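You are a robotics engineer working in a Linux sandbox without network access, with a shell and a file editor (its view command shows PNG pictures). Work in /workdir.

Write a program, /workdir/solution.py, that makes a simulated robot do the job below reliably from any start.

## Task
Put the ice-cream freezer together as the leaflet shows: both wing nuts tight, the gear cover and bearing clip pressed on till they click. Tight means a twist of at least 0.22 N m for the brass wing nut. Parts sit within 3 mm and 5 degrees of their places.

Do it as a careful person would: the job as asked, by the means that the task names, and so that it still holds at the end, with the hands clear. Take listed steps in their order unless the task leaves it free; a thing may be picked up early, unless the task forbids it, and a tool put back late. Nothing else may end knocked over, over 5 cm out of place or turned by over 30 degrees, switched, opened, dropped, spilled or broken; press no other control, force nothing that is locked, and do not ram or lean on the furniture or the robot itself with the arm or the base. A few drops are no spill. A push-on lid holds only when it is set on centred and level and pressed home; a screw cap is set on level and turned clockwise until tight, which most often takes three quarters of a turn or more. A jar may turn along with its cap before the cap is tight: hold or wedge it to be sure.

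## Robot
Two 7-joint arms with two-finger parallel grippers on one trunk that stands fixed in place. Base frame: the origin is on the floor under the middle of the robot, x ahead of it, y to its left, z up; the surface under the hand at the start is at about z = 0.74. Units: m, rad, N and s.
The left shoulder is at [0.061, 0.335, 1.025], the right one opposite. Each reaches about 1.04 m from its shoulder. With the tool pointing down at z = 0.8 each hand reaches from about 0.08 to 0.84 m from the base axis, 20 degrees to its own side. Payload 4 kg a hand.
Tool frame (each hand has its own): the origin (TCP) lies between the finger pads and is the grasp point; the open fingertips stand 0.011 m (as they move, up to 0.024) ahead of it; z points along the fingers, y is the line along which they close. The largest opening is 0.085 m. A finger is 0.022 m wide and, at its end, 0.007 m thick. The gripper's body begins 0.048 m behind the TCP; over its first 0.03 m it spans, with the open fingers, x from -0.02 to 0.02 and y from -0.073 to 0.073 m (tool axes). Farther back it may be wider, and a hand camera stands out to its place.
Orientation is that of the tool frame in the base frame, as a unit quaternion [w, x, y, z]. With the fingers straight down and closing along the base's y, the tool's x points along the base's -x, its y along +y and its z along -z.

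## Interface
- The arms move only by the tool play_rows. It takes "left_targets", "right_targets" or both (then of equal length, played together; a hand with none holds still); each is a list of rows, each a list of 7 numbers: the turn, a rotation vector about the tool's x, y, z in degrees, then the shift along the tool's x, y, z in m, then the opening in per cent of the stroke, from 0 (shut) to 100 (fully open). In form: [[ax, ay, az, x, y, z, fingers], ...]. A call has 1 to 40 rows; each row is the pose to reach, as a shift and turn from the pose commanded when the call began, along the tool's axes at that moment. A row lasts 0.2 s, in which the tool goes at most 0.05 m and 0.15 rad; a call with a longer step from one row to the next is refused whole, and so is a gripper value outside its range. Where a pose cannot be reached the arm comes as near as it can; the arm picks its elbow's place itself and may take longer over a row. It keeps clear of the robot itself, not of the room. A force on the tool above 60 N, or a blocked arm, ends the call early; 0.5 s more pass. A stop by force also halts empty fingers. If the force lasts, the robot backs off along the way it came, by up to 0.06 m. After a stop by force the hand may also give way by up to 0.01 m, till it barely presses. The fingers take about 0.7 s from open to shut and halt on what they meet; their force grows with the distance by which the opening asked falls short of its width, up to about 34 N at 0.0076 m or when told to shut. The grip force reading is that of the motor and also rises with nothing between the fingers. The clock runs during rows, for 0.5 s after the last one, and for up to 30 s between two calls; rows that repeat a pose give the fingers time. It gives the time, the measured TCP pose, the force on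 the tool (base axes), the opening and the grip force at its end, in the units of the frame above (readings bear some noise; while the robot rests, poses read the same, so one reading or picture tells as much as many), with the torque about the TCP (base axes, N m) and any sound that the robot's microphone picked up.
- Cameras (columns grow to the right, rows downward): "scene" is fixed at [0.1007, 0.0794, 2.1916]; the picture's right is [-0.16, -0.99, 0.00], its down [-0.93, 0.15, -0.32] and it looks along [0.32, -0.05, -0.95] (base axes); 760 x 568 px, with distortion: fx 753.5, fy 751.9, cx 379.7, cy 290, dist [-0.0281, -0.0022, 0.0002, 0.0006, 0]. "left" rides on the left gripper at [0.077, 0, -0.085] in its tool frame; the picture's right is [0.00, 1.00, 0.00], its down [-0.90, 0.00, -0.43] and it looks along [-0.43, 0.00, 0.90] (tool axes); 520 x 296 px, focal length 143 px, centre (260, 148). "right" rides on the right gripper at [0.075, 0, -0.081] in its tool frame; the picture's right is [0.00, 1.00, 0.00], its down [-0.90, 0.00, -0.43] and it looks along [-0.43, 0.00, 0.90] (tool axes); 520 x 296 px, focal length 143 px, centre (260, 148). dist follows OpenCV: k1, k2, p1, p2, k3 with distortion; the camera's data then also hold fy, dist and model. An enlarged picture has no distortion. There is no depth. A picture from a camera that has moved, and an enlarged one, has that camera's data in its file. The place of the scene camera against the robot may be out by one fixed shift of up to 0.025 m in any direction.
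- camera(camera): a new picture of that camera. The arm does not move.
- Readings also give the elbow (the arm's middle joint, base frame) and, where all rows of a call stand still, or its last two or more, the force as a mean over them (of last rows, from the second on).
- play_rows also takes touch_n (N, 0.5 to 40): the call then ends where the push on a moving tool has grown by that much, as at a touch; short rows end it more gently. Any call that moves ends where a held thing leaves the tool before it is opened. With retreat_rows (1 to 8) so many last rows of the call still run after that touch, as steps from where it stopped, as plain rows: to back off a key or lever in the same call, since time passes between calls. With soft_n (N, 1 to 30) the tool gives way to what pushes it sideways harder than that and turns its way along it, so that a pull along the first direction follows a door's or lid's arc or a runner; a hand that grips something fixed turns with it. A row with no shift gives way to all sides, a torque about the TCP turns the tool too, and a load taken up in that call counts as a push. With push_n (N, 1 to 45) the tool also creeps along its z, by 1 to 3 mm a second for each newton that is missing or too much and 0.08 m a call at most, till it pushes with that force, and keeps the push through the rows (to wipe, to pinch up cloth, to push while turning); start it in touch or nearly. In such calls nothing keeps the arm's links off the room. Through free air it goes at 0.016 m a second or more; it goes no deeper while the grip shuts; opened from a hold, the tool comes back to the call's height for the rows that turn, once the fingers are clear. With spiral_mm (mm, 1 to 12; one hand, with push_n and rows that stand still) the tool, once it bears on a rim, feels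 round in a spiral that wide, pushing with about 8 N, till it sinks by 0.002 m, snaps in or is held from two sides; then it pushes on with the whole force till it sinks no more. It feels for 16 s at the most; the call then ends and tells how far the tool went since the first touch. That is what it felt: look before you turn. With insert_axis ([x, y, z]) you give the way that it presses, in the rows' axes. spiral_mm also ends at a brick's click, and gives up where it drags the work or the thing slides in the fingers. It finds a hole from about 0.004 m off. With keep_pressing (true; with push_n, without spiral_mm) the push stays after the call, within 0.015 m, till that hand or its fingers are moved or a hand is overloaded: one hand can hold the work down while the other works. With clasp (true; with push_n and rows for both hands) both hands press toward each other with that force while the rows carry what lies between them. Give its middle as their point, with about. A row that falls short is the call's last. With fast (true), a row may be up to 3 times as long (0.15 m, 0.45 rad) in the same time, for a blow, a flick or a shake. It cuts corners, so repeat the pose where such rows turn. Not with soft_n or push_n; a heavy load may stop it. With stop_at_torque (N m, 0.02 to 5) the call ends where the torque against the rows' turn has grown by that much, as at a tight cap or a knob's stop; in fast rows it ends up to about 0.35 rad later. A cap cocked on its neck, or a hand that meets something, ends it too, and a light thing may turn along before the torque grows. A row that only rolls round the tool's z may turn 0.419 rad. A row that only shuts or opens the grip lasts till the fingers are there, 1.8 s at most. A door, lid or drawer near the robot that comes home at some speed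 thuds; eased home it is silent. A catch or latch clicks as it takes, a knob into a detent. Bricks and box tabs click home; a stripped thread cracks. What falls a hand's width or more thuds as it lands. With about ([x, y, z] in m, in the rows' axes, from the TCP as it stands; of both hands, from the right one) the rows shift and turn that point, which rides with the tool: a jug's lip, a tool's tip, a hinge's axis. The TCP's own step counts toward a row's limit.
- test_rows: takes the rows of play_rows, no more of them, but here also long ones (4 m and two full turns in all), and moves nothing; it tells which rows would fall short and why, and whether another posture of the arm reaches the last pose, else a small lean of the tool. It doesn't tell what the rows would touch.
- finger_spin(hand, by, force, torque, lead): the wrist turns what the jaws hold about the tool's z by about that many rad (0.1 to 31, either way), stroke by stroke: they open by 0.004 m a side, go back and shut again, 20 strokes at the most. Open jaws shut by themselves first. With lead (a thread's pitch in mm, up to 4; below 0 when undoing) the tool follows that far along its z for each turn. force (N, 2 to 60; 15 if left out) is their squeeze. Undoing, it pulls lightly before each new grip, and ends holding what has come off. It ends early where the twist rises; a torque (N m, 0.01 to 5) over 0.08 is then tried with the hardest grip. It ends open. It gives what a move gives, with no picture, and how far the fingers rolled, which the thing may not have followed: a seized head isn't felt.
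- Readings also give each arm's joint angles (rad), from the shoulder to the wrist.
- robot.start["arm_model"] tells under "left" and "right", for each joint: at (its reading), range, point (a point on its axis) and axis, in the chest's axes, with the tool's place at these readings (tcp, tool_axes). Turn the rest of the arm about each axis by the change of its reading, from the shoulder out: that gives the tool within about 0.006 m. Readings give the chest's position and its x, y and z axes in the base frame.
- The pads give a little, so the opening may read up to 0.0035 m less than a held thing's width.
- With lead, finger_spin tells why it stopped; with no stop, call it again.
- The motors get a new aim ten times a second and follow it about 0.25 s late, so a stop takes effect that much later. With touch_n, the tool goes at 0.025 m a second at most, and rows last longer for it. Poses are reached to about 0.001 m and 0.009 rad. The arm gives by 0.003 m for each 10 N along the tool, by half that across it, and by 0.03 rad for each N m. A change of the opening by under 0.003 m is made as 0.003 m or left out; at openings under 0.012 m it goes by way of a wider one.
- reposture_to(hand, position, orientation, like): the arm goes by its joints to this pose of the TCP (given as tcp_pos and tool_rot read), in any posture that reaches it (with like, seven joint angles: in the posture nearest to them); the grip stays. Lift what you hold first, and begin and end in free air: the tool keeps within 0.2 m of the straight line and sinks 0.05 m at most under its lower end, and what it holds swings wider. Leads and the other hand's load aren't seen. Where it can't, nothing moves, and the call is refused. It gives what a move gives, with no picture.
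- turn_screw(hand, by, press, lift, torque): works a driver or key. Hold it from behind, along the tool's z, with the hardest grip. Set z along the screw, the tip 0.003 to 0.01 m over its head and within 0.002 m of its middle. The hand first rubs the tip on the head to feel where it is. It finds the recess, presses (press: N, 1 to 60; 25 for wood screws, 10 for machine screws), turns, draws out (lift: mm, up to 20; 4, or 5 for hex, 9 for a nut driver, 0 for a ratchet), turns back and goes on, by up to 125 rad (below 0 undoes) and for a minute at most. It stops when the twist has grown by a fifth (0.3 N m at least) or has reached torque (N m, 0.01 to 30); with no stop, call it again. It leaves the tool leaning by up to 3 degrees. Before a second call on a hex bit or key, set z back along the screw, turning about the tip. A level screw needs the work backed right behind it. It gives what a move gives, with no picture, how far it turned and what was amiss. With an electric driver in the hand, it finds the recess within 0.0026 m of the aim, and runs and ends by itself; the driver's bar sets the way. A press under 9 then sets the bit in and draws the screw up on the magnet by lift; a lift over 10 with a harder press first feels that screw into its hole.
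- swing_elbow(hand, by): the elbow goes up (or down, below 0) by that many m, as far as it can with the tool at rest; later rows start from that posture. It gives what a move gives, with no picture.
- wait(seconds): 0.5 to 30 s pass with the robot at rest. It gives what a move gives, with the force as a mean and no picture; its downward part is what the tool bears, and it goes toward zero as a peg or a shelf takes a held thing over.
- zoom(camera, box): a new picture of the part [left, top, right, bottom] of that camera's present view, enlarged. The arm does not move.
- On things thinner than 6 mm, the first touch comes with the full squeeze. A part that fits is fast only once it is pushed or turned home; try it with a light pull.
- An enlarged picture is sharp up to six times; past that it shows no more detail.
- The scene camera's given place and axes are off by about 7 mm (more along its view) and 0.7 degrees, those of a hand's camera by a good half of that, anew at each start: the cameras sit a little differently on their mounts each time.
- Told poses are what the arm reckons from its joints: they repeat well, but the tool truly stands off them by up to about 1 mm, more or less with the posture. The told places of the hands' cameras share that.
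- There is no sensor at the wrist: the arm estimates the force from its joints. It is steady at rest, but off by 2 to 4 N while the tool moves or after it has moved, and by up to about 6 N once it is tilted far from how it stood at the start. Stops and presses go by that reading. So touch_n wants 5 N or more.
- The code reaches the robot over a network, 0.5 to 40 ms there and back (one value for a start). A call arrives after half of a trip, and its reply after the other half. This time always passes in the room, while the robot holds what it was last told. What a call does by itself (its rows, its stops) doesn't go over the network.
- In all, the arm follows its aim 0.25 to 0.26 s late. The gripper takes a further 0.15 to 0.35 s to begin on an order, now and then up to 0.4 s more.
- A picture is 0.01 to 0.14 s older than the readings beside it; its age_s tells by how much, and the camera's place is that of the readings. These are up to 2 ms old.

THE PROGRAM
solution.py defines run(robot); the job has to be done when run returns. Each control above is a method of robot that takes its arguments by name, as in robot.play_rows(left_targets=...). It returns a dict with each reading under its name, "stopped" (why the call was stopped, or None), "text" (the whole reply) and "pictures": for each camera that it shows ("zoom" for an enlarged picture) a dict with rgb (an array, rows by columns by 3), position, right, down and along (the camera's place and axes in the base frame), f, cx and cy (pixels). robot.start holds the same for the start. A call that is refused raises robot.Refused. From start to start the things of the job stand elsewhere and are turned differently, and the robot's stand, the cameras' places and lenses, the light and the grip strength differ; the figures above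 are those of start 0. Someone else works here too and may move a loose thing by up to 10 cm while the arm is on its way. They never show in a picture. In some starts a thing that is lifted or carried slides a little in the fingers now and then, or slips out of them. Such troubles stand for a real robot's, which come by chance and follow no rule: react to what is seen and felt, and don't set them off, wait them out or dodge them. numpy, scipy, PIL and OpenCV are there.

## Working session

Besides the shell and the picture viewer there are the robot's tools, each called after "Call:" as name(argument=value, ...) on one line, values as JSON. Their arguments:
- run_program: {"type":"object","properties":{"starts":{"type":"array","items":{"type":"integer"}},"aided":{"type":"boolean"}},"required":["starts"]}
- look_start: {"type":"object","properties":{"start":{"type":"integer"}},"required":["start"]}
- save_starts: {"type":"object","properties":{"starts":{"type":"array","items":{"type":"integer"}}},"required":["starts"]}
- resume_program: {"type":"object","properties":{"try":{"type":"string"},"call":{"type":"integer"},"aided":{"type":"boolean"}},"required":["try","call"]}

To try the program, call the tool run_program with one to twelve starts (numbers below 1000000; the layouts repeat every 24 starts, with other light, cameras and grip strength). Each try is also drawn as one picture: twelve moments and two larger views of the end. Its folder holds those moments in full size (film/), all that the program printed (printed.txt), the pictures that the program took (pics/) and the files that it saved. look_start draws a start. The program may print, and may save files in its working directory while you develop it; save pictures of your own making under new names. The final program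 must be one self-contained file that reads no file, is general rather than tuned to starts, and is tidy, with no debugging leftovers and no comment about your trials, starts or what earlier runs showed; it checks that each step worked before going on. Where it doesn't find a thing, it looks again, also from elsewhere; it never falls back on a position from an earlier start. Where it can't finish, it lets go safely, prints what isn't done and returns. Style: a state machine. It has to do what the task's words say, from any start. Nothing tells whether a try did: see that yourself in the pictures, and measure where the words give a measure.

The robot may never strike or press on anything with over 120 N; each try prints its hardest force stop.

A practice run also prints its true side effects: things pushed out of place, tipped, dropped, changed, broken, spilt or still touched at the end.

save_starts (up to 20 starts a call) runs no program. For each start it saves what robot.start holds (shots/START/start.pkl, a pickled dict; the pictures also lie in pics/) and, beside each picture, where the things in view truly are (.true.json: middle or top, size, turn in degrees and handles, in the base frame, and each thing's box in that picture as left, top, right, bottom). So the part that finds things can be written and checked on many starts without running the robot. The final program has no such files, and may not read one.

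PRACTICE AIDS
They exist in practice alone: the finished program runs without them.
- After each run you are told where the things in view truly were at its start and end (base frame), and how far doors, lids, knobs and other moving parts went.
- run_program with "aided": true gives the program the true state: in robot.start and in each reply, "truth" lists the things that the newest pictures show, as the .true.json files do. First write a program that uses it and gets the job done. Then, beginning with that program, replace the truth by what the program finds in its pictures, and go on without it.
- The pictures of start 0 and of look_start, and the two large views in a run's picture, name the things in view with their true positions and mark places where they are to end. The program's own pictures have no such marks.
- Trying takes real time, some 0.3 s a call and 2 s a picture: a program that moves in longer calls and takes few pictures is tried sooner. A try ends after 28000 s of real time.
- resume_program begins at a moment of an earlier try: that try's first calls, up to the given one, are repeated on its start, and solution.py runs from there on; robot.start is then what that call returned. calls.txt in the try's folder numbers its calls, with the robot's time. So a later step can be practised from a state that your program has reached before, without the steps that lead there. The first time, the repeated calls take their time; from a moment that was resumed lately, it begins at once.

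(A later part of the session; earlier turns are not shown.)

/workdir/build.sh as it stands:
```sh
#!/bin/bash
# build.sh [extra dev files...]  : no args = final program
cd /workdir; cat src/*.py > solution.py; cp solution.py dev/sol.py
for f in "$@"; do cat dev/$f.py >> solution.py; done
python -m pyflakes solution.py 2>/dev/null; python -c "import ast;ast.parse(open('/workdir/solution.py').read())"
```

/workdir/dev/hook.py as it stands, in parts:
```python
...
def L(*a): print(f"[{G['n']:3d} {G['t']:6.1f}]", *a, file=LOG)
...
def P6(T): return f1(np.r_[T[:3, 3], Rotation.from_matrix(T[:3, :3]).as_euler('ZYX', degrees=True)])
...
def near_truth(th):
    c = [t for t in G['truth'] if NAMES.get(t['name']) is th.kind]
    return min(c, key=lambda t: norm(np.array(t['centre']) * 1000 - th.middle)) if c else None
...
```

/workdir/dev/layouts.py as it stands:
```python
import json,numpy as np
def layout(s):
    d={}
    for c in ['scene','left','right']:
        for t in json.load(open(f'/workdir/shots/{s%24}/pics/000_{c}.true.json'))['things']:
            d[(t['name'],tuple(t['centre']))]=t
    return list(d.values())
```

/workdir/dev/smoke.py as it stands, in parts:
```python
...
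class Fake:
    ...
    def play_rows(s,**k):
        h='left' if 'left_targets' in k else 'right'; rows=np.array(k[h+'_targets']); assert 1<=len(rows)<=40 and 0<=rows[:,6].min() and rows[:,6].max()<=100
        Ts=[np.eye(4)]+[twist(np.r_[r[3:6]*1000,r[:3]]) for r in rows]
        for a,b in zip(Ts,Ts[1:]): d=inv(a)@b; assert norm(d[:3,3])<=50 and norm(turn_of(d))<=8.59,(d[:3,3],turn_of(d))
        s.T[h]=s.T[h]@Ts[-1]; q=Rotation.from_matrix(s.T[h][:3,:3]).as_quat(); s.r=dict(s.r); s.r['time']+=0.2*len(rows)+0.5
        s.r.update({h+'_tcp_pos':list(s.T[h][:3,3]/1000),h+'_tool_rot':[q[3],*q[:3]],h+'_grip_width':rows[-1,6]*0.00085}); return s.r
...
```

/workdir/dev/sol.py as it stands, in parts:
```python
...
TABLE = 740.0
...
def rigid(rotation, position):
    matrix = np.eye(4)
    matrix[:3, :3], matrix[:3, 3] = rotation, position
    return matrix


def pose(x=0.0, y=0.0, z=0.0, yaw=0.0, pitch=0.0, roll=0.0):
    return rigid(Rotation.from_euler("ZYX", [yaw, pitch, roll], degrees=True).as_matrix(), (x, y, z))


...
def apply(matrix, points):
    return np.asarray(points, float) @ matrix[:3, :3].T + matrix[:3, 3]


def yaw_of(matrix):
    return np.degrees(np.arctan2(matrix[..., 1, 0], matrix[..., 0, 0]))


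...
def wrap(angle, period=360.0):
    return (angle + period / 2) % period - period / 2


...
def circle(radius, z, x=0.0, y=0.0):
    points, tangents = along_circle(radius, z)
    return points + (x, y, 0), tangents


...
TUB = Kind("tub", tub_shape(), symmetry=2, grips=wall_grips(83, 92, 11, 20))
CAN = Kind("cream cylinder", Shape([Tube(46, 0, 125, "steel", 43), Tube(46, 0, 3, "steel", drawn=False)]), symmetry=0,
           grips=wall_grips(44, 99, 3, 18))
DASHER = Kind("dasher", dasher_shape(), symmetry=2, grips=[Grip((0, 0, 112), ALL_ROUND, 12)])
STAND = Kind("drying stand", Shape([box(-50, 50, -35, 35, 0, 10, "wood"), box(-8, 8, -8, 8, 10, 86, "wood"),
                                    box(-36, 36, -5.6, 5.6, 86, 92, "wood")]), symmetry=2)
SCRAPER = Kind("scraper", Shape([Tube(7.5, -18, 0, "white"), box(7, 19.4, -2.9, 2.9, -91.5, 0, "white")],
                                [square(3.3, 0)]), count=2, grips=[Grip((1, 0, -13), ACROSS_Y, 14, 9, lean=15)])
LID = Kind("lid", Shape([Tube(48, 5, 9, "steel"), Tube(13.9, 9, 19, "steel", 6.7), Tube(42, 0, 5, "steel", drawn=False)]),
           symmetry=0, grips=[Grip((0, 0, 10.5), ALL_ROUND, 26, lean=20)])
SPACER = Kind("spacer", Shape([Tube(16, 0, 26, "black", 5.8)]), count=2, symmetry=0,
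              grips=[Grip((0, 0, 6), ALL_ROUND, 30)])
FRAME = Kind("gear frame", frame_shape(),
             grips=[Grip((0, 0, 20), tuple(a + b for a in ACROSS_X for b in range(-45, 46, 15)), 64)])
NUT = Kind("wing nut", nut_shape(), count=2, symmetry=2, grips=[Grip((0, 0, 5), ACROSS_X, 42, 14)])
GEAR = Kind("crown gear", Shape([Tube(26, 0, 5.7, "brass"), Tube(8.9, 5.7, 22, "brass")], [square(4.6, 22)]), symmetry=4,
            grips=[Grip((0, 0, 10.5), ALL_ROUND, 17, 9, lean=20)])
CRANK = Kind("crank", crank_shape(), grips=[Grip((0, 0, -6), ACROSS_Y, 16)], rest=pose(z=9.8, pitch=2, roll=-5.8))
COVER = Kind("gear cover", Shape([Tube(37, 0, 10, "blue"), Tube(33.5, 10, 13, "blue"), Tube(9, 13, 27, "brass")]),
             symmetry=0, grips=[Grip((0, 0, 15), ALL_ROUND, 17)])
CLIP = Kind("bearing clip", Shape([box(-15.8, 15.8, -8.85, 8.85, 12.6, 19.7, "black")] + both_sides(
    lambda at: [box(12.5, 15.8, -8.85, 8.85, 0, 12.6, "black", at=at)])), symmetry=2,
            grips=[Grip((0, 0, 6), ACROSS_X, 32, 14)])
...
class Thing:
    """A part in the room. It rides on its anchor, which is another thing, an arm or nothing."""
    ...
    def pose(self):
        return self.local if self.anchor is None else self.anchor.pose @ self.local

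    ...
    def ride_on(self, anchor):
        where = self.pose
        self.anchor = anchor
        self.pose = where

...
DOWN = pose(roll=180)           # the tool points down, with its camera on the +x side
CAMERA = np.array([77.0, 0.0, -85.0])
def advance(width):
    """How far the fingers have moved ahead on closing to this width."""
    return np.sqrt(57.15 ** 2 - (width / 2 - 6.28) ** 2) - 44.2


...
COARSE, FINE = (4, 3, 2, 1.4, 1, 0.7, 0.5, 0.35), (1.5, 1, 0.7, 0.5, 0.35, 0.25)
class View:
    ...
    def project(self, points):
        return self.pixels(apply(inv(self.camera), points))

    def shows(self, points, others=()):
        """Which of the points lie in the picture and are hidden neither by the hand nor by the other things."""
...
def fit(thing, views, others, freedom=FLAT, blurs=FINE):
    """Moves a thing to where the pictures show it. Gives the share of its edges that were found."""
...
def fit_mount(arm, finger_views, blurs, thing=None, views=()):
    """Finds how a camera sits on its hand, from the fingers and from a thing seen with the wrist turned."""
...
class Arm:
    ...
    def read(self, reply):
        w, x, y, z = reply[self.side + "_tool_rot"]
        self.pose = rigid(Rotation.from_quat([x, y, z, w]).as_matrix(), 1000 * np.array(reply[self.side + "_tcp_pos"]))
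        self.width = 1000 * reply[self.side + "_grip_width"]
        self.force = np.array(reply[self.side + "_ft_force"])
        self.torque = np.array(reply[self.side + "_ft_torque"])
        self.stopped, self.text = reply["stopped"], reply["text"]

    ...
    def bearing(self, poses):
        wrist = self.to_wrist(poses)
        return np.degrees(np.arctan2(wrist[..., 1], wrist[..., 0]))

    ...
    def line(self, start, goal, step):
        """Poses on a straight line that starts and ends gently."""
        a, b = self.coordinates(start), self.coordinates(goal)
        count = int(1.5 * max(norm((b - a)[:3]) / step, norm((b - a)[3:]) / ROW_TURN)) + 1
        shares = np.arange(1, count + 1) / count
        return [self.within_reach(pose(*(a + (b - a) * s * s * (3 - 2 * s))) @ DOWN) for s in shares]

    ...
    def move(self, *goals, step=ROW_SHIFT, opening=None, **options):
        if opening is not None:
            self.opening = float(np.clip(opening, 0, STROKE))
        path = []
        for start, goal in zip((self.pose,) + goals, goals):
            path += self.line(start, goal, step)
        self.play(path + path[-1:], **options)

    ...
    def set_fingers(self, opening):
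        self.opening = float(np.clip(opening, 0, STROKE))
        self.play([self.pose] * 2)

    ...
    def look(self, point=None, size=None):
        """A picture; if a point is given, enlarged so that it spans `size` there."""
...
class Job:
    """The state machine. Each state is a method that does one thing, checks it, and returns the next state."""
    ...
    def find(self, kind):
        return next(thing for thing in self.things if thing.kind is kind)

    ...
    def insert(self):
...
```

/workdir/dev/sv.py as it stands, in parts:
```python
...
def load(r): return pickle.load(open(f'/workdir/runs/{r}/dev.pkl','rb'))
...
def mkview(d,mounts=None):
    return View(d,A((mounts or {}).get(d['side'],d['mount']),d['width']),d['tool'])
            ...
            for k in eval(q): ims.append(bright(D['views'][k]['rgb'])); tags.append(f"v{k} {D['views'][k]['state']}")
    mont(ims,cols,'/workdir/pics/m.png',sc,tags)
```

```bash
cd /workdir && python dev/lg.py 010_start10 175 330 'stop_at|nut z|wait|TOUCH|==|spiral|heard|FIT.*frame|stopp|force' 170 | sed -E 's/\{seconds: 0.5\}//; s/e\([^)]*\)//; s/the torque grew by the amount asked/TQ/' | cut -c1-150 | head -90
```

```text
177 r 30r {stop_at_torque: 0.25} (570.4 -29.8 935.8 -46.8 0.1 0)  F(-0 1 -2) Tz0.16 w42.0 TQ
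180 r wait  (570.5 -29.8 935.8 -48.6 0.3 0)  F(0 -1 -1) Tz0.12 w42.0  
182 r wait  (570.5 -29.8 935.8 -50.7 0.2 0.1)  F(-0 1 -2) Tz0.09 w42.0  
184 r wait  (570.5 -29.7 935.8 -52.7 0.3 0)  F(1 0 -1) Tz0.01 w42.0  
186 r wait  (570.5 -29.7 935.8 -56.8 0.2 0)  F(0 -1 -2) Tz0.15 w42.0  
188 r wait  (570.6 -29.7 935.8 -60.5 0.3 0)  F(-0 1 -1) Tz0.05 w42.0  
190 r wait  (570.6 -29.7 935.7 -64.5 0.2 0)  F(1 0 -1) Tz-0.06 w42.0  
192 r wait  (570.7 -29.6 935.7 -70.6 0.2 0)  F(-0 -1 -1) Tz-0.13 w42.0  
194 r wait  (570.7 -29.6 935.7 -76.4 0.2 0)  F(-0 -0 -1) Tz-0.17 w42.0  
196 r wait  (570.8 -29.6 935.7 -82.6 0.1 -0.1)  F(-0 -0 -2) Tz-0.10 w42.0  
198 r wait  (570.9 -29.6 935.7 -90.5 0.2 0)  F(-1 0 -1) Tz-0.06 w42.0  
200 r wait  (571.2 -29.8 935.4 -98.4 0.2 0)  F(-1 0 -2) Tz-0.10 w42.0  
202 r wait  (571.3 -29.8 935.4 -106.7 0.2 0)  F(2 0 -3) Tz-0.21 w42.0  
204 r wait  (570.3 -29.7 935.6 -106.7 0.2 0)  F(-0 -0 -1) Tz-0.20 w56.0  
207 nut z 160.38059529203747 yaw 163.11123689201952
210 r 23r {stop_at_torque: 0.25} (570.6 -30.5 936.2 51.8 -0.3 -0.2)  F(2 -0 -0) Tz-0.04 w42.0 TQ
213 r wait  (570.6 -30.4 936.1 49.5 -0.3 -0.1)  F(0 0 -0) Tz-0.05 w42.0  
215 r wait  (570.6 -30.4 936.1 47.6 -0.3 -0.1)  F(-0 0 -2) Tz-0.15 w42.0  
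217 r wait  (570.6 -30.4 936.1 45.9 -0.3 -0.1)  F(-1 -0 -2) Tz-0.13 w42.0  
219 r wait  (570.6 -30.4 936.1 41.8 -0.3 -0.1)  F(0 -0 -2) Tz-0.03 w42.0  
221 r wait  (570.6 -30.4 936.1 38.1 -0.3 -0.1)  F(-1 1 -2) Tz-0.12 w42.0  
223 r wait  (570.6 -30.4 936.1 33.8 -0.3 -0.1)  F(-0 0 -2) Tz-0.11 w42.0  
225 r wait  (570.6 -30.4 936.1 28.1 -0.3 -0.1)  F(-1 1 -1) Tz-0.08 w42.0  
227 r wait  (570.6 -30.4 936.1 22.1 -0.3 -0.1)  F(-0 1 -1) Tz-0.04 w42.0  
229 r wait  (570.5 -30.4 936.0 15.8 -0.4 -0.2)  F(-1 -0 -3) Tz0.07 w42.0  
231 r wait  (570.3 -30.4 935.9 7.9 -0.5 0)  F(1 2 -1) Tz-0.26 w42.0  
233 r wait  (569.9 -30.5 935.7 -0.1 -0.3 0)  F(-0 -1 1) Tz-0.01 w42.0  
235 r wait  (570.0 -30.7 935.7 -8.0 -0.1 0)  F(-1 -1 1) Tz-0.10 w42.0  
237 r wait  (570.4 -30.8 936.2 -8.0 -0.2 0.4)  F(0 -0 -1) Tz-0.11 w56.0  
239 nut z 159.8800248264008 yaw 85.32743980381059
242 r 10r {stop_at_torque: 0.25} (569.7 -30.9 935.2 -6.1 -0.1 -0.2)  F(-2 -1 0) Tz-0.44 w42.0 TQ
245 r wait  (569.3 -30.9 935.1 -6.9 -0.1 -0.3)  F(-2 1 -2) Tz0.22 w42.0  
247 r wait  (569.1 -31.1 935.2 -8.9 -0.1 -0.3)  F(-1 -1 0) Tz-0.05 w42.0  
249 r wait  (569.0 -31.4 935.2 -10.9 0 -0.3)  F(-0 2 -0) Tz0.05 w42.0  
251 r wait  (569.6 -31.5 935.1 -15.1 -0.4 -0.6)  F(0 -2 -3) Tz0.16 w42.0  
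253 r wait  (569.2 -31.6 935.0 -19.1 -0.3 -0.4)  F(0 -1 -2) Tz0.07 w42.0  
255 r wait  (569.8 -32.0 935.1 -23.1 -0.3 -0.3)  F(-0 -3 0) Tz-0.27 w41.6  
257 r wait  (569.9 -32.3 935.2 -29.4 -0.5 -0.5)  F(-1 -4 -2) Tz-0.12 w40.4  
259 r wait  (571.4 -32.6 939.1 -35.6 -0.4 -0.2)  F(3 -2 3) Tz-0.35 w4.0  
261 r wait  (570.9 -33.1 939.1 -41.2 -0.5 -0.3)  F(2 -6 5) Tz-0.07 w4.0  
263 r wait  (570.0 -33.7 939.0 -49.4 -0.6 -0.1)  F(-4 -8 4) Tz0.02 w4.0  
265 r wait  (569.4 -34.2 939.0 -57.5 -0.5 -0.4)  F(-3 -8 4) Tz-0.14 w4.0  
267 r wait  (569.4 -34.2 939.0 -65.0 -0.3 -0.3)  F(-4 -10 6) Tz0.09 w4.4  
269 r wait  (569.0 -34.6 939.2 -64.7 -0.2 -0.4)  F(-1 0 -1) Tz-0.02 w56.8  
271 nut z 165.3100069712782 yaw 42.68994035248517
275 r 10r {stop_at_torque: 0.25} (568.7 -32.9 940.4 96.3 0.4 0.4)  F(-3 -0 -1) Tz0.14 w4.4 TQ
278 r wait  (568.9 -32.9 940.4 94.0 0.2 0.4)  F(-2 2 -2) Tz0.12 w4.8  
280 r wait  (569.2 -32.8 940.4 92.3 0.3 0.5)  F(-2 1 -0) Tz0.04 w4.8  
282 r wait  (569.0 -33.0 940.3 90.2 0.2 0.2)  F(-2 3 -1) Tz0.13 w4.8  
284 r wait  (569.7 -32.8 940.3 86.0 0.1 0.6)  F(1 4 -0) Tz0.06 w5.2  
286 r wait  (570.1 -32.7 940.2 81.7 0.3 0.4)  F(-1 3 -0) Tz0.18 w5.6  
288 r wait  (570.4 -32.7 940.3 77.8 0.2 -0.1)  F(2 3 -0) Tz0.30 w5.6  
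290 r wait  (571.4 -32.8 940.5 71.9 0.4 0.2)  F(0 3 -1) Tz0.14 w6.0  
292 r wait  (571.1 -33.2 941.0 65.6 0.2 -0.1)  F(2 4 -0) Tz0.00 w5.6  
294 r wait  (571.8 -32.3 942.8 59.6 0.2 -0.3)  F(3 4 2) Tz0.02 w0  
295 r 4r  (573.5 -33.6 943.2 51.6 0 -0.3)  F(0 1 -1) Tz-0.07 w0 the held thing left the tool
296 r wait  (573.4 -33.5 943.2 51.7 0.1 -0.2)  F(1 0 -0) Tz-0.06 w0  
298 r wait  (572.6 -32.9 943.3 44.0 -0.2 -0.2)  F(2 2 -1) Tz0.06 w0  
300 r wait  (573.3 -33.6 943.0 35.6 -0.1 -0.4)  F(1 1 -0) Tz-0.03 w0  
302 r wait  (572.4 -33.5 942.8 35.7 0 -0.4)  F(0 0 -0) Tz-0.14 w56.4  
305 nut z 165.62701202866037 yaw -68.88116959368772
308 r 5r {stop_at_torque: 0.25} (570.9 -33.2 941.8 164.3 0.3 0)  F(0 -0 -1) Tz-0.05 w0  
312 FIT#23 gear frame [22] share 0.76 d(3.1 -3.6 -1.9 0 -0.1 -5.9) (573.6 66.8 892.0 -96.2 -0.1 0) TRUE (574 68 891) yaw -97 tilt 0
312 == choose wing nut
312 == approach wing nut
314 == grasp wing nut
319 == carry wing nut
322 == insert wing nut
328 r 3r {push_n: 10, spiral_mm: 4} (567.5 164.7 927.7 43.8 -15.0 0.4)  F(-1 1 -2) Tz-0.17 w42.0 it sank and bears again, or is held from two sides{we
329 == tighten wing nut
```

```bash
cd /workdir && sed -i "s/^told=.*/told={v['side']:v['told_mount'].tolist() for v in D['views']}; told={**{k:v['told_mount'].tolist() for v in pickle.load(open(f'\/workdir\/runs\/{sys.argv[3]}\/dev.pkl','rb'))['views'] for k in [v['side']]},**told} if len(sys.argv)>3 else told/" dev/mkresume.py && sed -n 205,209p runs/010_start10/calls.txt && sed -n 443,447p runs/010_start10/calls.txt && wc -l runs/010_start10/calls.txt && python dev/mkresume.py 010_start10 207 008_start10 && cat > dev/nut2.py <<'E'
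def roll(arm,a,per,dz,opening,**k):
    n=int(np.ceil(abs(a)/per-1e-6)); rows=[[0,0,a*(i+1)/n,0,0,dz*(i+1)/n/1000,100*opening/85] for i in range(n)]
    arm.opening=opening; arm.read(arm.robot.play_rows(**{arm.side+'_targets':rows},**k))
def exp(s):
    arm=s.arms[1]; nut=[t for t in s.things if t.kind is NUT and t.done][0]; fr=s.find(FRAME); fr.pose=s.find(TUB).pose@pose(z=151)
    def see():
        G['quiet']=True
        v=arm.look(nut.middle,90); a=fit(nut,[v],s.things,(1,1,1,0,0,15),(2,)+FINE); b=fit(fr,[arm.look(fr.middle,260)],s.things,(2,2,0,0,0,4),FINE)
        L(f'SEE nut {a:.2f}',P6(nut.pose),f'frame {b:.2f}',P6(fr.pose),'TRUE',near_truth(nut)['yaw'],near_truth(fr)['yaw'])
    see()
    b=arm.bearing(arm.pose)
    h=b+wrap(yaw_of(nut.pose)+90+50-b-50,180)+50
    arm.move(pose(*nut.pose[:2,3],740+159.3,yaw=h)@pose(z=12.5)@DOWN@pose(z=-11-advance(38)))
    arm.set_fingers(38); nut.ride_on(None)
    roll(arm,80,8,0,38); nut.pose=nut.pose@pose(yaw=-50); see()
    for j in range(30):
        roll(arm,2,2,0,38); nut.pose=nut.pose@pose(yaw=-2)
        if j%3==2: see()
    arm.set_fingers(56); see()
    return None
Job.choose=exp; Job.survey=Job.calibrate=Job.finish
E
./build.sh hook resume nut2
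```

```text
205 299.4 s play_rows
206 301.5 s play_rows
207 303.6 s play_rows
208 305.0 s play_rows
209 306.5 s play_rows
443 655.4 s play_rows
444 658.9 s play_rows
445 658.9 s zoom
446 659.9 s play_rows
447 661.7 s play_rows
786 runs/010_start10/calls.txt
```

Call:
resume_program(try="010_start10", call=445, aided=true)

```text
start 10: the program ran to its end; ended at 696 s after 60 calls; force stops 0; side effects: none; picture: runs/011_start10/film.png
truly, at the start (base frame, m): wooden freezer tub middle [0.576, 0.07, 0.827], turned -91.0 degrees; cream cylinder middle [0.764, 0.114, 0.802], turned 147.0 degrees; dasher middle [0.509, 0.287, 0.82], turned -62.0 degrees; white scraper middle [0.704, 0.279, 0.804], turned -74.0 degrees; white scraper middle [0.686, 0.345, 0.804], turned 106.0 degrees; cylinder lid middle [0.652, 0.457, 0.749], turned 44.0 degrees; blue gear frame middle [0.682, -0.193, 0.76], turned -94.0 degrees; black spacer middle [0.461, 0.505, 0.753], turned 130.0 degrees; black spacer middle [0.427, 0.151, 0.753], turned 180.0 degrees; brass crown gear middle [0.553, -0.096, 0.751], turned -105.0 degrees; freezer crank middle [0.457, -0.157, 0.751], turned 153.0 degrees; brass wing nut middle [0.845, -0.312, 0.751], turned 93.0 degrees; brass wing nut middle [0.7, -0.4, 0.751], turned 55.0 degrees; blue gear cover middle [0.811, -0.034, 0.754], turned 179.0 degrees; black bearing clip middle [0.553, -0.211, 0.75], turned -167.0 degrees
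truly, at the end (base frame, m): wooden freezer tub middle [0.575, 0.068, 0.827], turned -92.0 degrees; cream cylinder middle [0.575, 0.068, 0.814], turned 115.0 degrees; dasher middle [0.576, 0.067, 0.836], turned -63.0 degrees; cylinder lid middle [0.576, 0.067, 0.88], turned -2.0 degrees; blue gear frame middle [0.611, 0.067, 0.911], turned -93.0 degrees; black spacer middle [0.57, -0.031, 0.878], turned 75.0 degrees; black spacer middle [0.58, 0.167, 0.878], turned 132.0 degrees; brass crown gear middle [0.553, -0.096, 0.751], turned -105.0 degrees; freezer crank middle [0.457, -0.157, 0.751], turned 153.0 degrees; brass wing nut middle [0.845, -0.312, 0.751], turned 93.0 degrees; brass wing nut middle [0.571, -0.031, 0.91], turned 89.0 degrees; blue gear cover middle [0.811, -0.034, 0.754], turned 179.0 degrees; black bearing clip middle [0.553, -0.211, 0.75], turned -167.0 degrees; drying stand middle [0.694, 0.312, 0.792], turned -75.0 degrees; leaflet middle [0.979, 0.109, 0.873], turned -89.0 degrees
left 5 t 695.7
```

```bash
cd /workdir && python dev/lg.py 011_start10 0 330 '.' 170 | sed -E 's/\{seconds: 0.5\}//; s/e\([^)]*\)//; s/the torque grew by the amount asked/TQ/' | cut -c1-130 | head -90
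```

```text
0 == wake cream cylinder
0 == choose wing nut
2 SEE nut 0.77 (570.3 -30.7 900.4 162.8) frame 0.67 (573.8 69.0 891.0 -92.3) TRUE 163.0 -92.0
3 r 11r  (570.9 -30.2 934.1 122.6 -0.1 -0.1)  F(1 0 -1) Tz0.07 w56.0  
4 r 2r  (570.7 -30.1 934.9 122.6 -0.1 -0.1)  F(1 1 -1) Tz0.07 w38.0  
5 r 10r  (571.1 -30.7 934.1 42.7 0 0.5)  F(-1 1 -1) Tz0.04 w39.6  
7 SEE nut 0.75 (570.5 -31.0 899.7 107.0) frame 0.68 (573.0 69.8 891.0 -91.9) TRUE 107.0 -92.0
8 r 1r  (571.0 -30.7 934.4 40.9 0.1 0.5)  F(-1 0 -1) Tz0.05 w39.6  
9 r 1r  (571.0 -30.7 934.4 39.0 0.1 0.5)  F(0 2 -2) Tz0.22 w39.6  
10 r 1r  (571.0 -30.7 934.3 37.2 0 0.4)  F(0 -0 -2) Tz0.07 w39.6  
12 SEE nut 0.76 (570.3 -31.0 899.4 102.5) frame 0.67 (573.2 69.9 891.0 -92.1) TRUE 103.0 -92.0
13 r 1r  (571.0 -30.7 934.3 35.2 0 0.4)  F(-0 0 -1) Tz0.22 w39.6  
14 r 1r  (571.0 -30.7 934.3 33.4 0 0.4)  F(0 1 -2) Tz0.34 w39.6  
15 r 1r  (571.0 -30.7 934.2 31.3 0 0.4)  F(0 1 -1) Tz0.30 w39.6  
17 SEE nut 0.76 (570.3 -30.9 899.5 97.1) frame 0.66 (573.3 69.9 891.0 -92.2) TRUE 97.0 -92.0
18 r 1r  (570.9 -30.7 934.2 29.1 0 0.4)  F(1 -0 0) Tz0.40 w40.0  
19 r 1r  (570.9 -30.7 934.2 27.2 0.1 0.2)  F(1 -2 0) Tz0.42 w40.0  
20 r 1r  (570.9 -30.7 934.1 25.3 0 0.4)  F(1 -1 -1) Tz0.36 w40.0  
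22 SEE nut 0.75 (570.2 -30.9 899.3 92.4) frame 0.64 (573.3 70.1 891.0 -92.2) TRUE 92.0 -92.0
23 r 1r  (570.8 -30.7 934.1 23.4 -0.1 0.3)  F(1 0 -1) Tz0.37 w40.4  
24 r 1r  (570.8 -30.7 934.0 21.6 -0.1 0.3)  F(1 -0 0) Tz0.28 w40.8  
25 r 1r  (570.4 -30.6 934.0 19.1 0.1 0.2)  F(-1 1 -2) Tz0.20 w41.2  
27 SEE nut 0.76 (570.0 -30.6 899.2 91.6) frame 0.64 (573.0 70.5 891.0 -92.3) TRUE 91.0 -92.0
28 r 1r  (570.3 -30.5 934.1 17.2 0.1 0.2)  F(-1 0 -1) Tz0.28 w41.2  
29 r 1r  (570.9 -30.4 934.1 15.3 0.1 0.4)  F(-1 1 -1) Tz0.32 w41.6  
30 r 1r  (571.2 -30.4 934.2 13.3 0.1 0.4)  F(0 -0 -2) Tz0.32 w41.6  
32 SEE nut 0.78 (569.7 -30.6 898.9 90.5) frame 0.62 (573.1 70.6 891.0 -92.4) TRUE 90.0 -93.0
33 r 1r  (571.1 -30.3 934.4 11.3 0.3 0.1)  F(1 -1 -2) Tz0.28 w42.0  
34 r 1r  (571.1 -30.3 934.5 9.1 0.3 0.1)  F(0 -0 -0) Tz0.24 w42.0  
35 r 1r  (571.0 -30.4 934.6 6.9 0.3 0.1)  F(-0 -1 -2) Tz0.16 w42.0  
37 SEE nut 0.78 (569.9 -30.4 899.2 89.8) frame 0.63 (573.2 70.6 891.0 -92.4) TRUE 90.0 -93.0
38 r 1r  (571.0 -30.4 934.7 5.3 0.3 0.2)  F(0 0 -3) Tz0.24 w42.0  
39 r 1r  (570.9 -30.4 934.8 3.2 0.2 0.1)  F(-1 0 -2) Tz0.16 w42.0  
40 r 1r  (570.8 -30.4 934.9 0.8 0.3 0.1)  F(0 -0 -1) Tz0.05 w42.0  
42 SEE nut 0.77 (569.8 -30.3 899.2 89.7) frame 0.65 (573.2 70.8 891.0 -92.6) TRUE 89.0 -93.0
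43 r 1r  (570.8 -30.4 935.1 -0.8 0.3 0.2)  F(0 0 -2) Tz0.06 w42.0  
44 r 1r  (570.8 -30.4 935.1 -3.0 0.3 0.2)  F(0 -1 -2) Tz0.01 w42.0  
45 r 1r  (570.8 -30.4 935.0 -4.9 0.2 0.2)  F(-0 -1 0) Tz0.17 w42.0  
47 SEE nut 0.76 (569.6 -30.2 899.1 89.3) frame 0.63 (573.3 70.9 891.0 -92.7) TRUE 89.0 -93.0
48 r 1r  (570.5 -30.4 935.0 -6.9 0.4 0.2)  F(-0 1 -1) Tz-0.07 w42.0  
49 r 1r  (570.5 -30.5 934.9 -8.9 0.4 0.2)  F(-0 0 -0) Tz-0.08 w42.0  
50 r 1r  (570.5 -30.4 934.9 -10.9 0.4 0.2)  F(-1 -0 -1) Tz-0.09 w42.0  
52 SEE nut 0.77 (569.7 -30.1 899.2 89.1) frame 0.63 (573.6 71.0 891.0 -92.8) TRUE 89.0 -93.0
53 r 1r  (570.5 -30.4 934.9 -13.0 0.3 0.2)  F(0 0 -1) Tz-0.03 w42.0  
54 r 1r  (570.5 -30.4 934.9 -15.3 0.3 0.3)  F(0 -1 -2) Tz-0.07 w41.6  
55 r 1r  (570.4 -30.4 934.9 -17.4 0.4 0.2)  F(-0 -1 -1) Tz-0.16 w41.2  
57 SEE nut 0.77 (570.0 -30.0 899.5 89.1) frame 0.61 (573.7 70.9 891.0 -92.7) TRUE 89.0 -93.0
58 r 2r  (570.4 -30.4 935.0 -17.4 0.4 0.2)  F(0 -0 -2) Tz-0.16 w56.4  
60 SEE nut 0.78 (570.1 -30.1 899.8 89.0) frame 0.60 (573.6 70.8 891.0 -92.7) TRUE 89.0 -93.0
```

```bash
cd /workdir && for r in 003_start0 004_start0 006_start0 007_start10; do echo "## $r"; ls runs/$r | tr '\n' ' '; tail -25 runs/$r/printed.txt | cut -c1-170; done 2>/dev/null | tail -70; tail -30 runs/006_start0/solution.py
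```

```text
left_elbow: [0.1999, 0.2991, 1.421]
right_tcp_pos: [0.4954, -0.2238, 1.0576]
right_tool_rot: [0.001, 0.001, 1.0, 0.0]
right_ft_force: [0.0, 0.1, 0.2]
right_ft_torque: [-0.02, 0.0, 0.01]
right_grip_width: 0.0851
right_gripper_force: 0.1
right_joint angles: [-0.389, 0.524, -1.051, 1.389, 0.45, 1.482, 2.501]
right_elbow: [0.2469, -0.4159, 1.3921]
left joints allow a turn about the tool's z of: [1.222, -5.934]
chest position: [-0.0, -0.0, 1.0248]
chest axes: [[1.0, 0.0, 0.0], [0.0, 1.0, 0.0], [0.0, 0.0, 1.0]] dict_keys([])
{'stopped': None, 'text': 'left hand would fall short: row 1 (row 1: joint 4 at its end (1 is at the shoulder); short by 0.385 m and 0.0 rad; no clear posture reaches the
## 004_start0
calls.txt film film.png pics printed.txt shots.pkl solution.py [ 0.47  -0.2    0.859] [-0.433, 0.536, -0.829, 2.33, 1.957, 0.255, 1.545]
crown t 130.5 [0.5206, 0.0582, 0.8191] [-0.001, 0.003, 1.0, 0.003] F [-0.8, 0.2, -1.4] T [-0.14, 0.0, 0.04] w 0.0851 0.0 stop None {}
[0.521 0.057 0.818] [1.045, 0.991, 0.756, 1.215, 2.466, -1.182, -0.278]
crown t 136.7 [0.4403, 0.0556, 0.8222] [0.3, 0.002, 0.954, -0.002] F [-1.3, -1.3, 0.8] T [-0.03, -0.06, 0.16] w 0.0851 0.1 stop None {}
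[0.44  0.057 0.823] [1.642, 0.867, 0.867, 1.908, 2.829, -0.279, -0.808]
spacer t 142.1 [0.5919, 0.0111, 0.8652] [0.01, -0.012, 0.999, 0.046] F [-2.0, -4.3, 7.9] T [0.12, -0.05, 0.07] w 0.0829 0.1 stop stopped in row 6 (right hand): the arm wa
[ 0.589 -0.013  0.82 ] [0.848, 0.944, 0.717, 1.115, 2.459, -1.243, -0.131]
spacer t 146.6 [0.5069, -0.0124, 0.8239] [0.3, 0.0, 0.954, 0.0] F [-1.3, -0.5, -1.7] T [0.09, -0.36, -0.01] w 0.0851 0.0 stop None {'stops so far': 1}
[ 0.508 -0.013  0.825] [1.419, 0.826, 0.841, 1.976, 2.349, -0.162, -0.136]
cover t 153.8 [0.7364, -0.134, 0.8311] [-0.001, -0.004, 1.0, -0.001] F [-1.0, 0.3, -0.3] T [-0.07, -0.08, -0.03] w 0.0851 0.2 stop None {'stops so far': 1}
[ 0.736 -0.134  0.831] [0.478, 1.281, 1.047, 0.504, 2.164, -1.593, -0.04]
cover t 160.7 [0.6251, -0.134, 0.8334] [0.383, 0.002, 0.924, 0.001] F [0.5, -0.7, 0.1] T [0.04, -0.12, -0.08] w 0.0851 0.0 stop None {'stops so far': 1}
[ 0.625 -0.134  0.834] [1.264, 1.119, 1.237, 2.056, 0.993, -0.593, 1.255]
clip t 166.0 [0.6157, -0.3574, 0.8072] [0.004, 0.0, 1.0, 0.001] F [0.0, -0.4, -1.0] T [-0.12, -0.23, -0.13] w 0.0851 0.1 stop None {'stops so far': 1}
[ 0.614 -0.358  0.807] [0.504, 1.086, 1.152, 1.445, 2.124, -1.264, 0.75]
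clip t 171.7 [0.5225, -0.3502, 0.8196] [0.369, 0.222, 0.898, -0.093] F [0.9, -0.3, -1.5] T [-0.03, 0.06, -0.11] w 0.0851 0.1 stop None {'stops so far': 1}
[ 0.523 -0.35   0.82 ] [1.15, 1.279, 1.44, 2.433, 0.918, -0.794, 1.173]
clip t 177.0 [0.5388, -0.3572, 0.8214] [0.255, -0.167, 0.951, 0.045] F [-0.9, -0.9, -0.6] T [-0.03, -0.22, -0.15] w 0.0851 0.1 stop None {'stops so far': 1}
[ 0.539 -0.358  0.822] [0.463, 0.785, 1.03, 2.217, 1.421, -0.935, 2.1]
wing t 181.8 [0.5498, -0.4271, 0.8081] [0.0, -0.003, 1.0, 0.002] F [-0.2, -0.6, 0.6] T [-0.02, -0.08, -0.04] w 0.0851 0.0 stop None {'stops so far': 1}
[ 0.55  -0.428  0.808] [0.436, 1.021, 1.178, 1.663, 2.126, -1.19, 1.009]
wing t 186.4 [0.4579, -0.4227, 0.9642] [0.375, 0.174, 0.907, -0.073] F [0.5, -0.8, -2.1] T [-0.02, -0.2, -0.19] w 0.0851 0.0 stop None {'stops so far': 1}
[ 0.458 -0.421  0.821] [1.244, 0.534, 1.841, 2.532, 1.321, -0.545, 1.641]
wing t 190.7 [0.4745, -0.4275, 0.8233] [0.255, -0.165, 0.952, 0.046] F [-0.6, -0.6, -0.8] T [0.07, -0.24, -0.08] w 0.0851 0.2 stop None {'stops so far': 1}
[ 0.475 -0.428  0.823] [0.188, 0.717, 1.002, 2.325, 1.497, -0.995, 2.368]
## 006_start0
calls.txt film film.png pics printed.txt solution.py pre t 6.3 [0.5984, 0.0713, 0.8534] [0.0, -0.5, 0.866, 0.001] F [-0.4, -1.6, -0.6] T [0.2, 0.09, 0.02] w 0.0297 0.0 stop None {}
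grip t 8.4 [0.5992, 0.0711, 0.8538] [0.01, -0.498, 0.867, -0.013] F [0.3, -2.2, 0.2] T [-0.4, -0.83, -0.05] w 0.0112 33.5 stop None {}
lift t 10.3 [0.5985, 0.0719, 0.8625] [-0.002, -0.501, 0.866, 0.004] F [1.4, -0.9, -2.8] T [-0.54, -0.78, 0.04] w 0.0109 33.6 stop None {}
[0.668, 0.032, 0.832] 3 2.0
lift t 12.6 [0.5967, 0.0721, 0.8744] [-0.012, -0.501, 0.865, 0.018] F [-0.4, 1.0, -11.3] T [0.13, 0.58, 0.08] w 0.0109 33.9 stop None {}
[0.665, 0.033, 0.838] 7 2.0
lift t 15.5 [0.599, 0.0709, 0.8938] [0.004, -0.501, 0.866, -0.01] F [0.2, 0.9, -9.9] T [0.14, 0.66, -0.02] w 0.0109 33.8 stop None {}
[0.669, 0.031, 0.863] 3 2.0
lift t 17.3 [0.5984, 0.0713, 0.9007] [0.002, -0.501, 0.866, 0.0] F [0.3, 1.5, -9.4] T [0.05, 0.66, -0.01] w 0.0109 33.8 stop None {}
[0.668, 0.032, 0.868] 4 2.0
turned t 29.7 [0.5381, -0.0116, 0.8569] [0.0, 0.866, -0.501, -0.004] F [2.6, -2.0, -1.2] T [0.45, -1.06, -0.55] w 0.0129 33.0 stop None {}
## 007_start10
dev.pkl film film.png log.txt pics printed.txt solution.py  671, in move
    self.play(path + path[-1:], **options)
    ~~~~~~~~~^^^^^^^^^^^^^^^^^^^^^^^^^^^^^
  File "solution.py", line 661, in play
    self.read(self.robot.play_rows(**{self.side + "_targets": rows}, **options))
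              ~~~~~~~~~~~~~~~~~~~~^^^^^^^^^^^^^^^^^^^^^^^^^^^^^^^^^^^^^^^^^^^^^
  File "solution.py", line 1067, in call
    return c(**k)
  File "solution.py", line 1045, in call
    r = fn(**k); G['t'] = r.get('time', G['t'])
           ~~~~~~~~~~~~^^
Refused: 100.23529411764706 is not a number from 0 to 100

left 14 t 0
            u=min(max(u,hw),520-hw); v=min(max(v,hh),296-hh)
            r=s.upd(s.r.zoom(camera=h,box=[int(round(u-hw)),int(round(v-hh)),int(round(u+hw)),int(round(v+hh))])); P=r['pictures']['zoom']
        P=dict(P); P.update(tag=tag,hand=h,tcp=s.last[h+'_tcp_pos'],q=s.last[h+'_tool_rot'],width=s.last[h+'_grip_width'],truth=s.truth,joints=s.last[h+'_joint angles'])
        s.log.append(P); return P
    def save(s,name='shots.pkl'): pickle.dump(s.log,open(name,'wb'))
    def view(s,h,pt,az,el,dist,tilt=None):
        """camera at azimuth az, elevation el, distance dist from pt; the tool leans by tilt toward the point"""
        az=np.radians(az); el=np.radians(el)
        cam=np.array(pt)+dist*np.array([np.cos(az)*np.cos(el),np.sin(az)*np.cos(el),np.sin(el)])
        if tilt is None: tilt=max(0,np.degrees(np.pi/2-el)-15)
        R=down(az)@Rot.from_rotvec([0,-np.radians(tilt),0]).as_matrix()
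        return cam-R@CAMP,R
    def show(s,h,tag=''):
        r=s.last
        print(tag,'t',r['time'],r[h+'_tcp_pos'],r[h+'_tool_rot'],'F',r[h+'_ft_force'],'T',r[h+'_ft_torque'],'w',r[h+'_grip_width'],r[h+'_gripper_force'],'stop',r['stopped'],{k:v for k,v in r.items() if not(k.startswith('left') or k.startswith('right') or k.startswith('chest') or k in('text','time','truth','pictures','stopped','arm_model'))})
def run(robot):
    x=X(robot)
    x.move('right',[0.35,-0.45,1.08],hold=0)
    h='left'; c=np.array([0.67,0.03,0.853])
    def G(c,a): return c+0.083*np.array([np.cos(a),np.sin(a),0]),down(a+np.pi/2)
    a=np.radians(150)
    g,R=G(c,a)
    x.move(h,g+[0,0,0.12],R,grip=35); x.move(h,g,R,hold=3); x.show(h,'pre'); x.setgrip(h,0); x.show(h,'grip')
    for k in range(1,5):
        x.move(h,g+[0,0,0.012*k],R,hold=4,step=0.004); x.show(h,'lift'); x.upd(robot.camera(camera='scene')); t=x.T('tub')[0]; print(t['centre'],t['tilt'],t['yaw'])
    x.move(h,g+[0,0,0.004],R,hold=1,step=0.004)
    for k in range(1,7):
        g,R=G(c+np.array([-0.06,0,0.004*6/k])*k/6,a+np.radians(10*k)); x.move(h,g,R,step=0.005,astep=0.04,hold=0)
    x.show(h,'turned')
    x.move(h,g-[0,0,0.004],R); x.setgrip(h,35); x.move(h,x.pose(h)[0]+[0,0,0.15])
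```

```bash
cd /workdir && cat > /tmp/a.py <<'E'
import sys; sys.path.insert(0,'/workdir/dev')
from layouts import layout
import numpy as np
for s in range(24):
    L=layout(s); t=[x for x in L if 'tub' in x['name']][0]; c=np.array(t['centre'][:2])*1000; a=np.radians(t['yaw'])
    d=[min(np.hypot(*(c+k*99*np.array([np.cos(a),np.sin(a)])-(60,335*g))) for g in (1,-1)) for k in (1,-1)]
    sc=[np.array(x['centre'][:2])*1000 for x in L if 'scraper' in x['name']]
    far=[(x['name'].split()[-1][:4],int(min(np.hypot(*(np.array(x['centre'][:2])*1000-(60,335*g))) for g in (1,-1)))) for x in L]
    print(s,c.round(),t['yaw'],np.round(d),len(L),[f for f in far if f[1]>730 and f[0]!='leaf'])
E
python /tmp/a.py
```

```text
0 [670.  30.] 1.0 [771. 596.] 15 [('spac', 737)]
1 [600.  30.] -90.0 [602. 578.] 15 [('cove', 775), ('clip', 808)]
2 [715. 104.] 5.0 [786. 606.] 16 [('spac', 733), ('nut', 768), ('clip', 741)]
3 [623. 100.] -95.0 [647. 588.] 15 [('nut', 799), ('cove', 758), ('clip', 821)]
4 [596.  62.] -91.0 [612. 565.] 15 [('cyli', 784), ('spac', 739), ('clip', 762)]
5 [600.  80.] -90.0 [626. 562.] 15 [('scra', 742), ('cove', 807)]
6 [625.  69.] -84.0 [651. 579.] 15 [('nut', 815), ('cove', 779)]
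7 [676. 101.] -7.0 [755. 563.] 15 [('cove', 790)]
8 [600. -70.] -90.0 [565. 621.] 15 [('dash', 794), ('spac', 748), ('cove', 765)]
9 [629. -69.] -97.0 [582. 657.] 16 [('cyli', 799), ('nut', 769), ('cove', 815)]
10 [576.  70.] -91.0 [598. 544.] 15 [('cyli', 737), ('nut', 785), ('cove', 809)]
11 [627. 102.] -87.0 [661. 578.] 15 [('fram', 742), ('cove', 761)]
12 [652.  86.] 16.0 [722. 568.] 15 [('nut', 795), ('cove', 782)]
13 [650.  80.] -90.0 [669. 610.] 15 [('cyli', 791), ('cove', 815)]
14 [634. -44.] -79.0 [624. 623.] 15 [('fram', 838), ('clip', 825)]
15 [722.  60.] 4.0 [807. 630.] 15 [('gear', 774)]
16 [559.  -6.] 177.0 [521. 680.] 16 [('cyli', 749), ('fram', 802), ('clip', 749)]
17 [638.  72.] -87.0 [660. 596.] 15 [('cyli', 816), ('dash', 792), ('clip', 876)]
18 [621. 100.] -89.0 [654. 576.] 15 [('cyli', 747), ('nut', 825)]
19 [580.  64.] -90.0 [600. 548.] 15 [('gear', 782), ('cove', 807)]
20 [657. -27.] -87.0 [637. 648.] 15 [('cyli', 790), ('fram', 802), ('clip', 784)]
21 [600.  80.] -90.0 [626. 562.] 15 [('spac', 737), ('cove', 770)]
22 [659.  83.] 6.0 [738. 565.] 15 [('scra', 732), ('cove', 779)]
23 [650.  34.] -91.0 [647. 625.] 15 [('cyli', 834), ('lid', 793), ('spac', 768), ('cove', 741)]
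```

```bash
cd /workdir
./build.sh && cat > dev/surv.py <<'E'
"""survey data with calibrated mounts and true things"""
import sys,pickle,os; sys.path.insert(0,'/workdir/dev')
from sv import *
from layouts import layout
import sol
NAMES = {'wooden freezer tub': TUB, 'cream cylinder': CAN, 'dasher': DASHER, 'white scraper': SCRAPER, 'cylinder lid': LID, 'blue gear frame': FRAME,
         'black spacer': SPACER, 'brass crown gear': GEAR, 'freezer crank': CRANK, 'brass wing nut': NUT, 'blue gear cover': COVER, 'black bearing clip': CLIP}
def true_pose(t):
    k = NAMES[t['name']]; c = np.array(t['centre']) * 1000; z = t['foot_top_z'][0] * 1000; yaw = t['yaw']
    if k is FRAME: return pose(*c[:2], z, yaw=yaw) @ pose(y=-37)
    if k is SCRAPER: return pose(*c, yaw=yaw, pitch=t['tilt']) @ pose(-6.2, z=46)
    if k is CRANK: return pose(*c[:2], 740, yaw=yaw - 68.6) @ pose(-29.4, 26.7) @ k.rest
    return pose(*c[:2], z, yaw=yaw)
def true_things(s):
    T=[Thing(NAMES[t['name']],true_pose(t)) for t in layout(s) if t['name'] in NAMES]
    a,b=[t for t in T if t.kind is SCRAPER]
    return T+[Thing(STAND,pose(*(a.pose[:2,3]+b.pose[:2,3])/2,TABLE,yaw=yaw_of(a.pose)))]
STARTS=[24,26,31,32,33,38,39,40,41,44,46,47]
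def views_of(s):
    D=load(f'009_start{s}'); f=f'/workdir/runs/009_start{s}/mounts.pkl'
    if not os.path.exists(f):
        M={}
        for d in (D['views'][0],D['views'][9]):
            best=None; v=mkview(d)
            for o in product((-6,0,6),repeat=3):
                v.arm.mount=rigid(d['told_mount'],CAMERA+o); sh=fit_mount(v.arm,[v],(2.5,1.5,1,.6,.4,.25))
                if best is None or sh>best[0]: best=(sh,v.arm.mount)
            M[d['side']]=best[1]; print(s,d['side'],round(best[0],2),(best[1][:3,3]-CAMERA).round(1))
        pickle.dump(M,open(f,'wb'))
    M=pickle.load(open(f,'rb'))
    return [mkview(d,M) for i,d in enumerate(D['views']) if i not in (0,9)]
E
cat > /tmp/b.py <<'E'
import sys; sys.path.insert(0,'/workdir/dev')
from surv import *
import matplotlib; matplotlib.use('Agg'); import matplotlib.pyplot as plt
S={}
pts={TUB:('wood',circle(83,125)[0]),CAN:('can',np.r_[circle(30,125)[0],circle(15,125)[0]]),LID:('lid',circle(30,9)[0]),SPACER:('black',circle(11,26)[0]),CLIP:('black',circle(5,20)[0]),GEAR:('brass',circle(17,7)[0]),NUT:('brass',circle(7,12)[0]),
 COVER:('blue',circle(24,12)[0]),FRAME:('blue',circle(6,8,85)[0]),CRANK:('red',np.array([(x,-54,10) for x in range(65,100,2)])),STAND:('stand',np.array([(x,y,10) for x in range(-40,40,8) for y in (-27,27)])),DASHER:('dasher',np.array([(x,0,4.5) for x in (-36,-32,32,36)]+[(0,x,4.5) for x in (-36,-32,32,36)]))}
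for s in STARTS:
    V=views_of(s); T=true_things(s); o=[]
    for v in V:
        g=np.array([(x,y,TABLE) for x in range(390,860,8) for y in range(-560,640,8)],float); g=g[v.shows(g,T)]
        im=np.log(cv2.GaussianBlur(v.rgb.astype(np.float32),(0,0),1)+8); at=lambda P:im[tuple(np.round(v.project(P)).astype(int).T[::-1])]
        ref=np.median(at(g),0); o.append(np.exp(ref)-8)
        F=lambda c:np.c_[c[:,0]-c[:,1],c[:,2]-c[:,1],c[:,1]]
        S.setdefault('table',[]).append(F(at(g[::20])-ref))
        for t in T:
            if t.kind in pts:
                P=apply(t.pose,pts[t.kind][1]); P=P[v.shows(P,[u for u in T if u is not t])]
                if len(P): S.setdefault(pts[t.kind][0],[]).append(F(at(P[::3])-ref))
    o=np.array(o); print(s,o[:8].min(0).round(),o[:8].max(0).round(),o[8:].min(0).round(),o[8:].max(0).round())
fig,ax=plt.subplots(1,2,figsize=(16,8))
for (k,v),c in zip(S.items(),['g','brown','c','m','k','gold','b','r','orange','gray']):
    v=np.concatenate(v); v=v[::max(1,len(v)//1200)]; ax[0].scatter(v[:,0],v[:,1],s=3,label=k); ax[1].scatter(v[:,0]+v[:,1],v[:,2],s=3)
ax[0].legend(markerscale=5); ax[0].grid(); ax[1].grid(); plt.tight_layout(); plt.savefig('/workdir/pics/m.png',dpi=80)
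E
python /tmp/b.py
```

```text
Traceback (most recent call last):
  File "/tmp/b.py", line 3, in <module>
    import matplotlib; matplotlib.use('Agg'); import matplotlib.pyplot as plt
    ^^^^^^^^^^^^^^^^^
ModuleNotFoundError: No module named 'matplotlib'
```

```bash
cd /workdir && python - <<'E'
s=open('/tmp/b.py').read()
s=s.replace("import matplotlib; matplotlib.use('Agg'); import matplotlib.pyplot as plt\n","")
s=s[:s.index('fig,ax')]+'''
pickle.dump(S,open('/tmp/S.pkl','wb'))
W=np.full((700,1400,3),255,np.uint8)
A=lambda a,b:(int(300+a*170),int(330-b*170)); B=lambda a,b:(int(1000+a*170),int(200-b*170))
for f in (A,B):
    for t in np.arange(-2,2.6,.5): cv2.line(W,f(t,-2.5),f(t,2),(220,)*3 if t else (120,)*3); cv2.line(W,f(-1.7,t),f(2.2,t),(220,)*3 if t else (120,)*3)
for i,((k,v),c) in enumerate(zip(S.items(),[(0,160,0),(150,70,0),(0,200,200),(255,0,255),(0,0,0),(200,200,0),(0,0,255),(255,0,0),(255,150,0),(130,130,130),(100,0,100)])):
    v=np.concatenate(v); v=v[::max(1,len(v)//900)]; cv2.putText(W,k,(5,20+18*i),0,.55,c,2)
    for a,b,g in v: cv2.circle(W,A(a,b),1,c,-1); cv2.circle(W,B(a+b,g),1,c,-1)
cv2.imwrite('/workdir/pics/m.png',W[:,:,::-1])
'''
open('/tmp/b.py','w').write(s)
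E
python /tmp/b.py
```

```text
Traceback (most recent call last):
  File "/tmp/b.py", line 4, in <module>
    pts={TUB:('wood',circle(83,125)[0]),CAN:('can',np.r_[circle(30,125)[0],circle(15,125)[0]]),LID:('lid',circle(30,9)[0]),SPACER:('black',circle(11,26)[0]),CLIP:('black',circle(5,20)[0]),GEAR:('brass',circle(17,7)[0]),NUT:('brass',circle(7,12)[0]),
        ^^^^^^^^^^^^^^^^^^^^^^^^^^^^^^^^^^^^^^^^^^^^^^^^^^^^^^^^^^^^^^^^^^^^^^^^^^^^^^^^^^^^^^^^^^^^^^^^^^^^^^^^^^^^^^^^^^^^^^^^^^^^^^^^^^^^^^^^^^^^^^^^^^^^^^^^^^^^^^^^^^^^^^^^^^^^^^^^^^^^^^^^^^^^^^^^^^^^^^^^^^^^^^^^^^^^^^^^^^^^^^^^^^^^^^^^^^^^^^^^^
TypeError: unhashable type: 'Kind'
```

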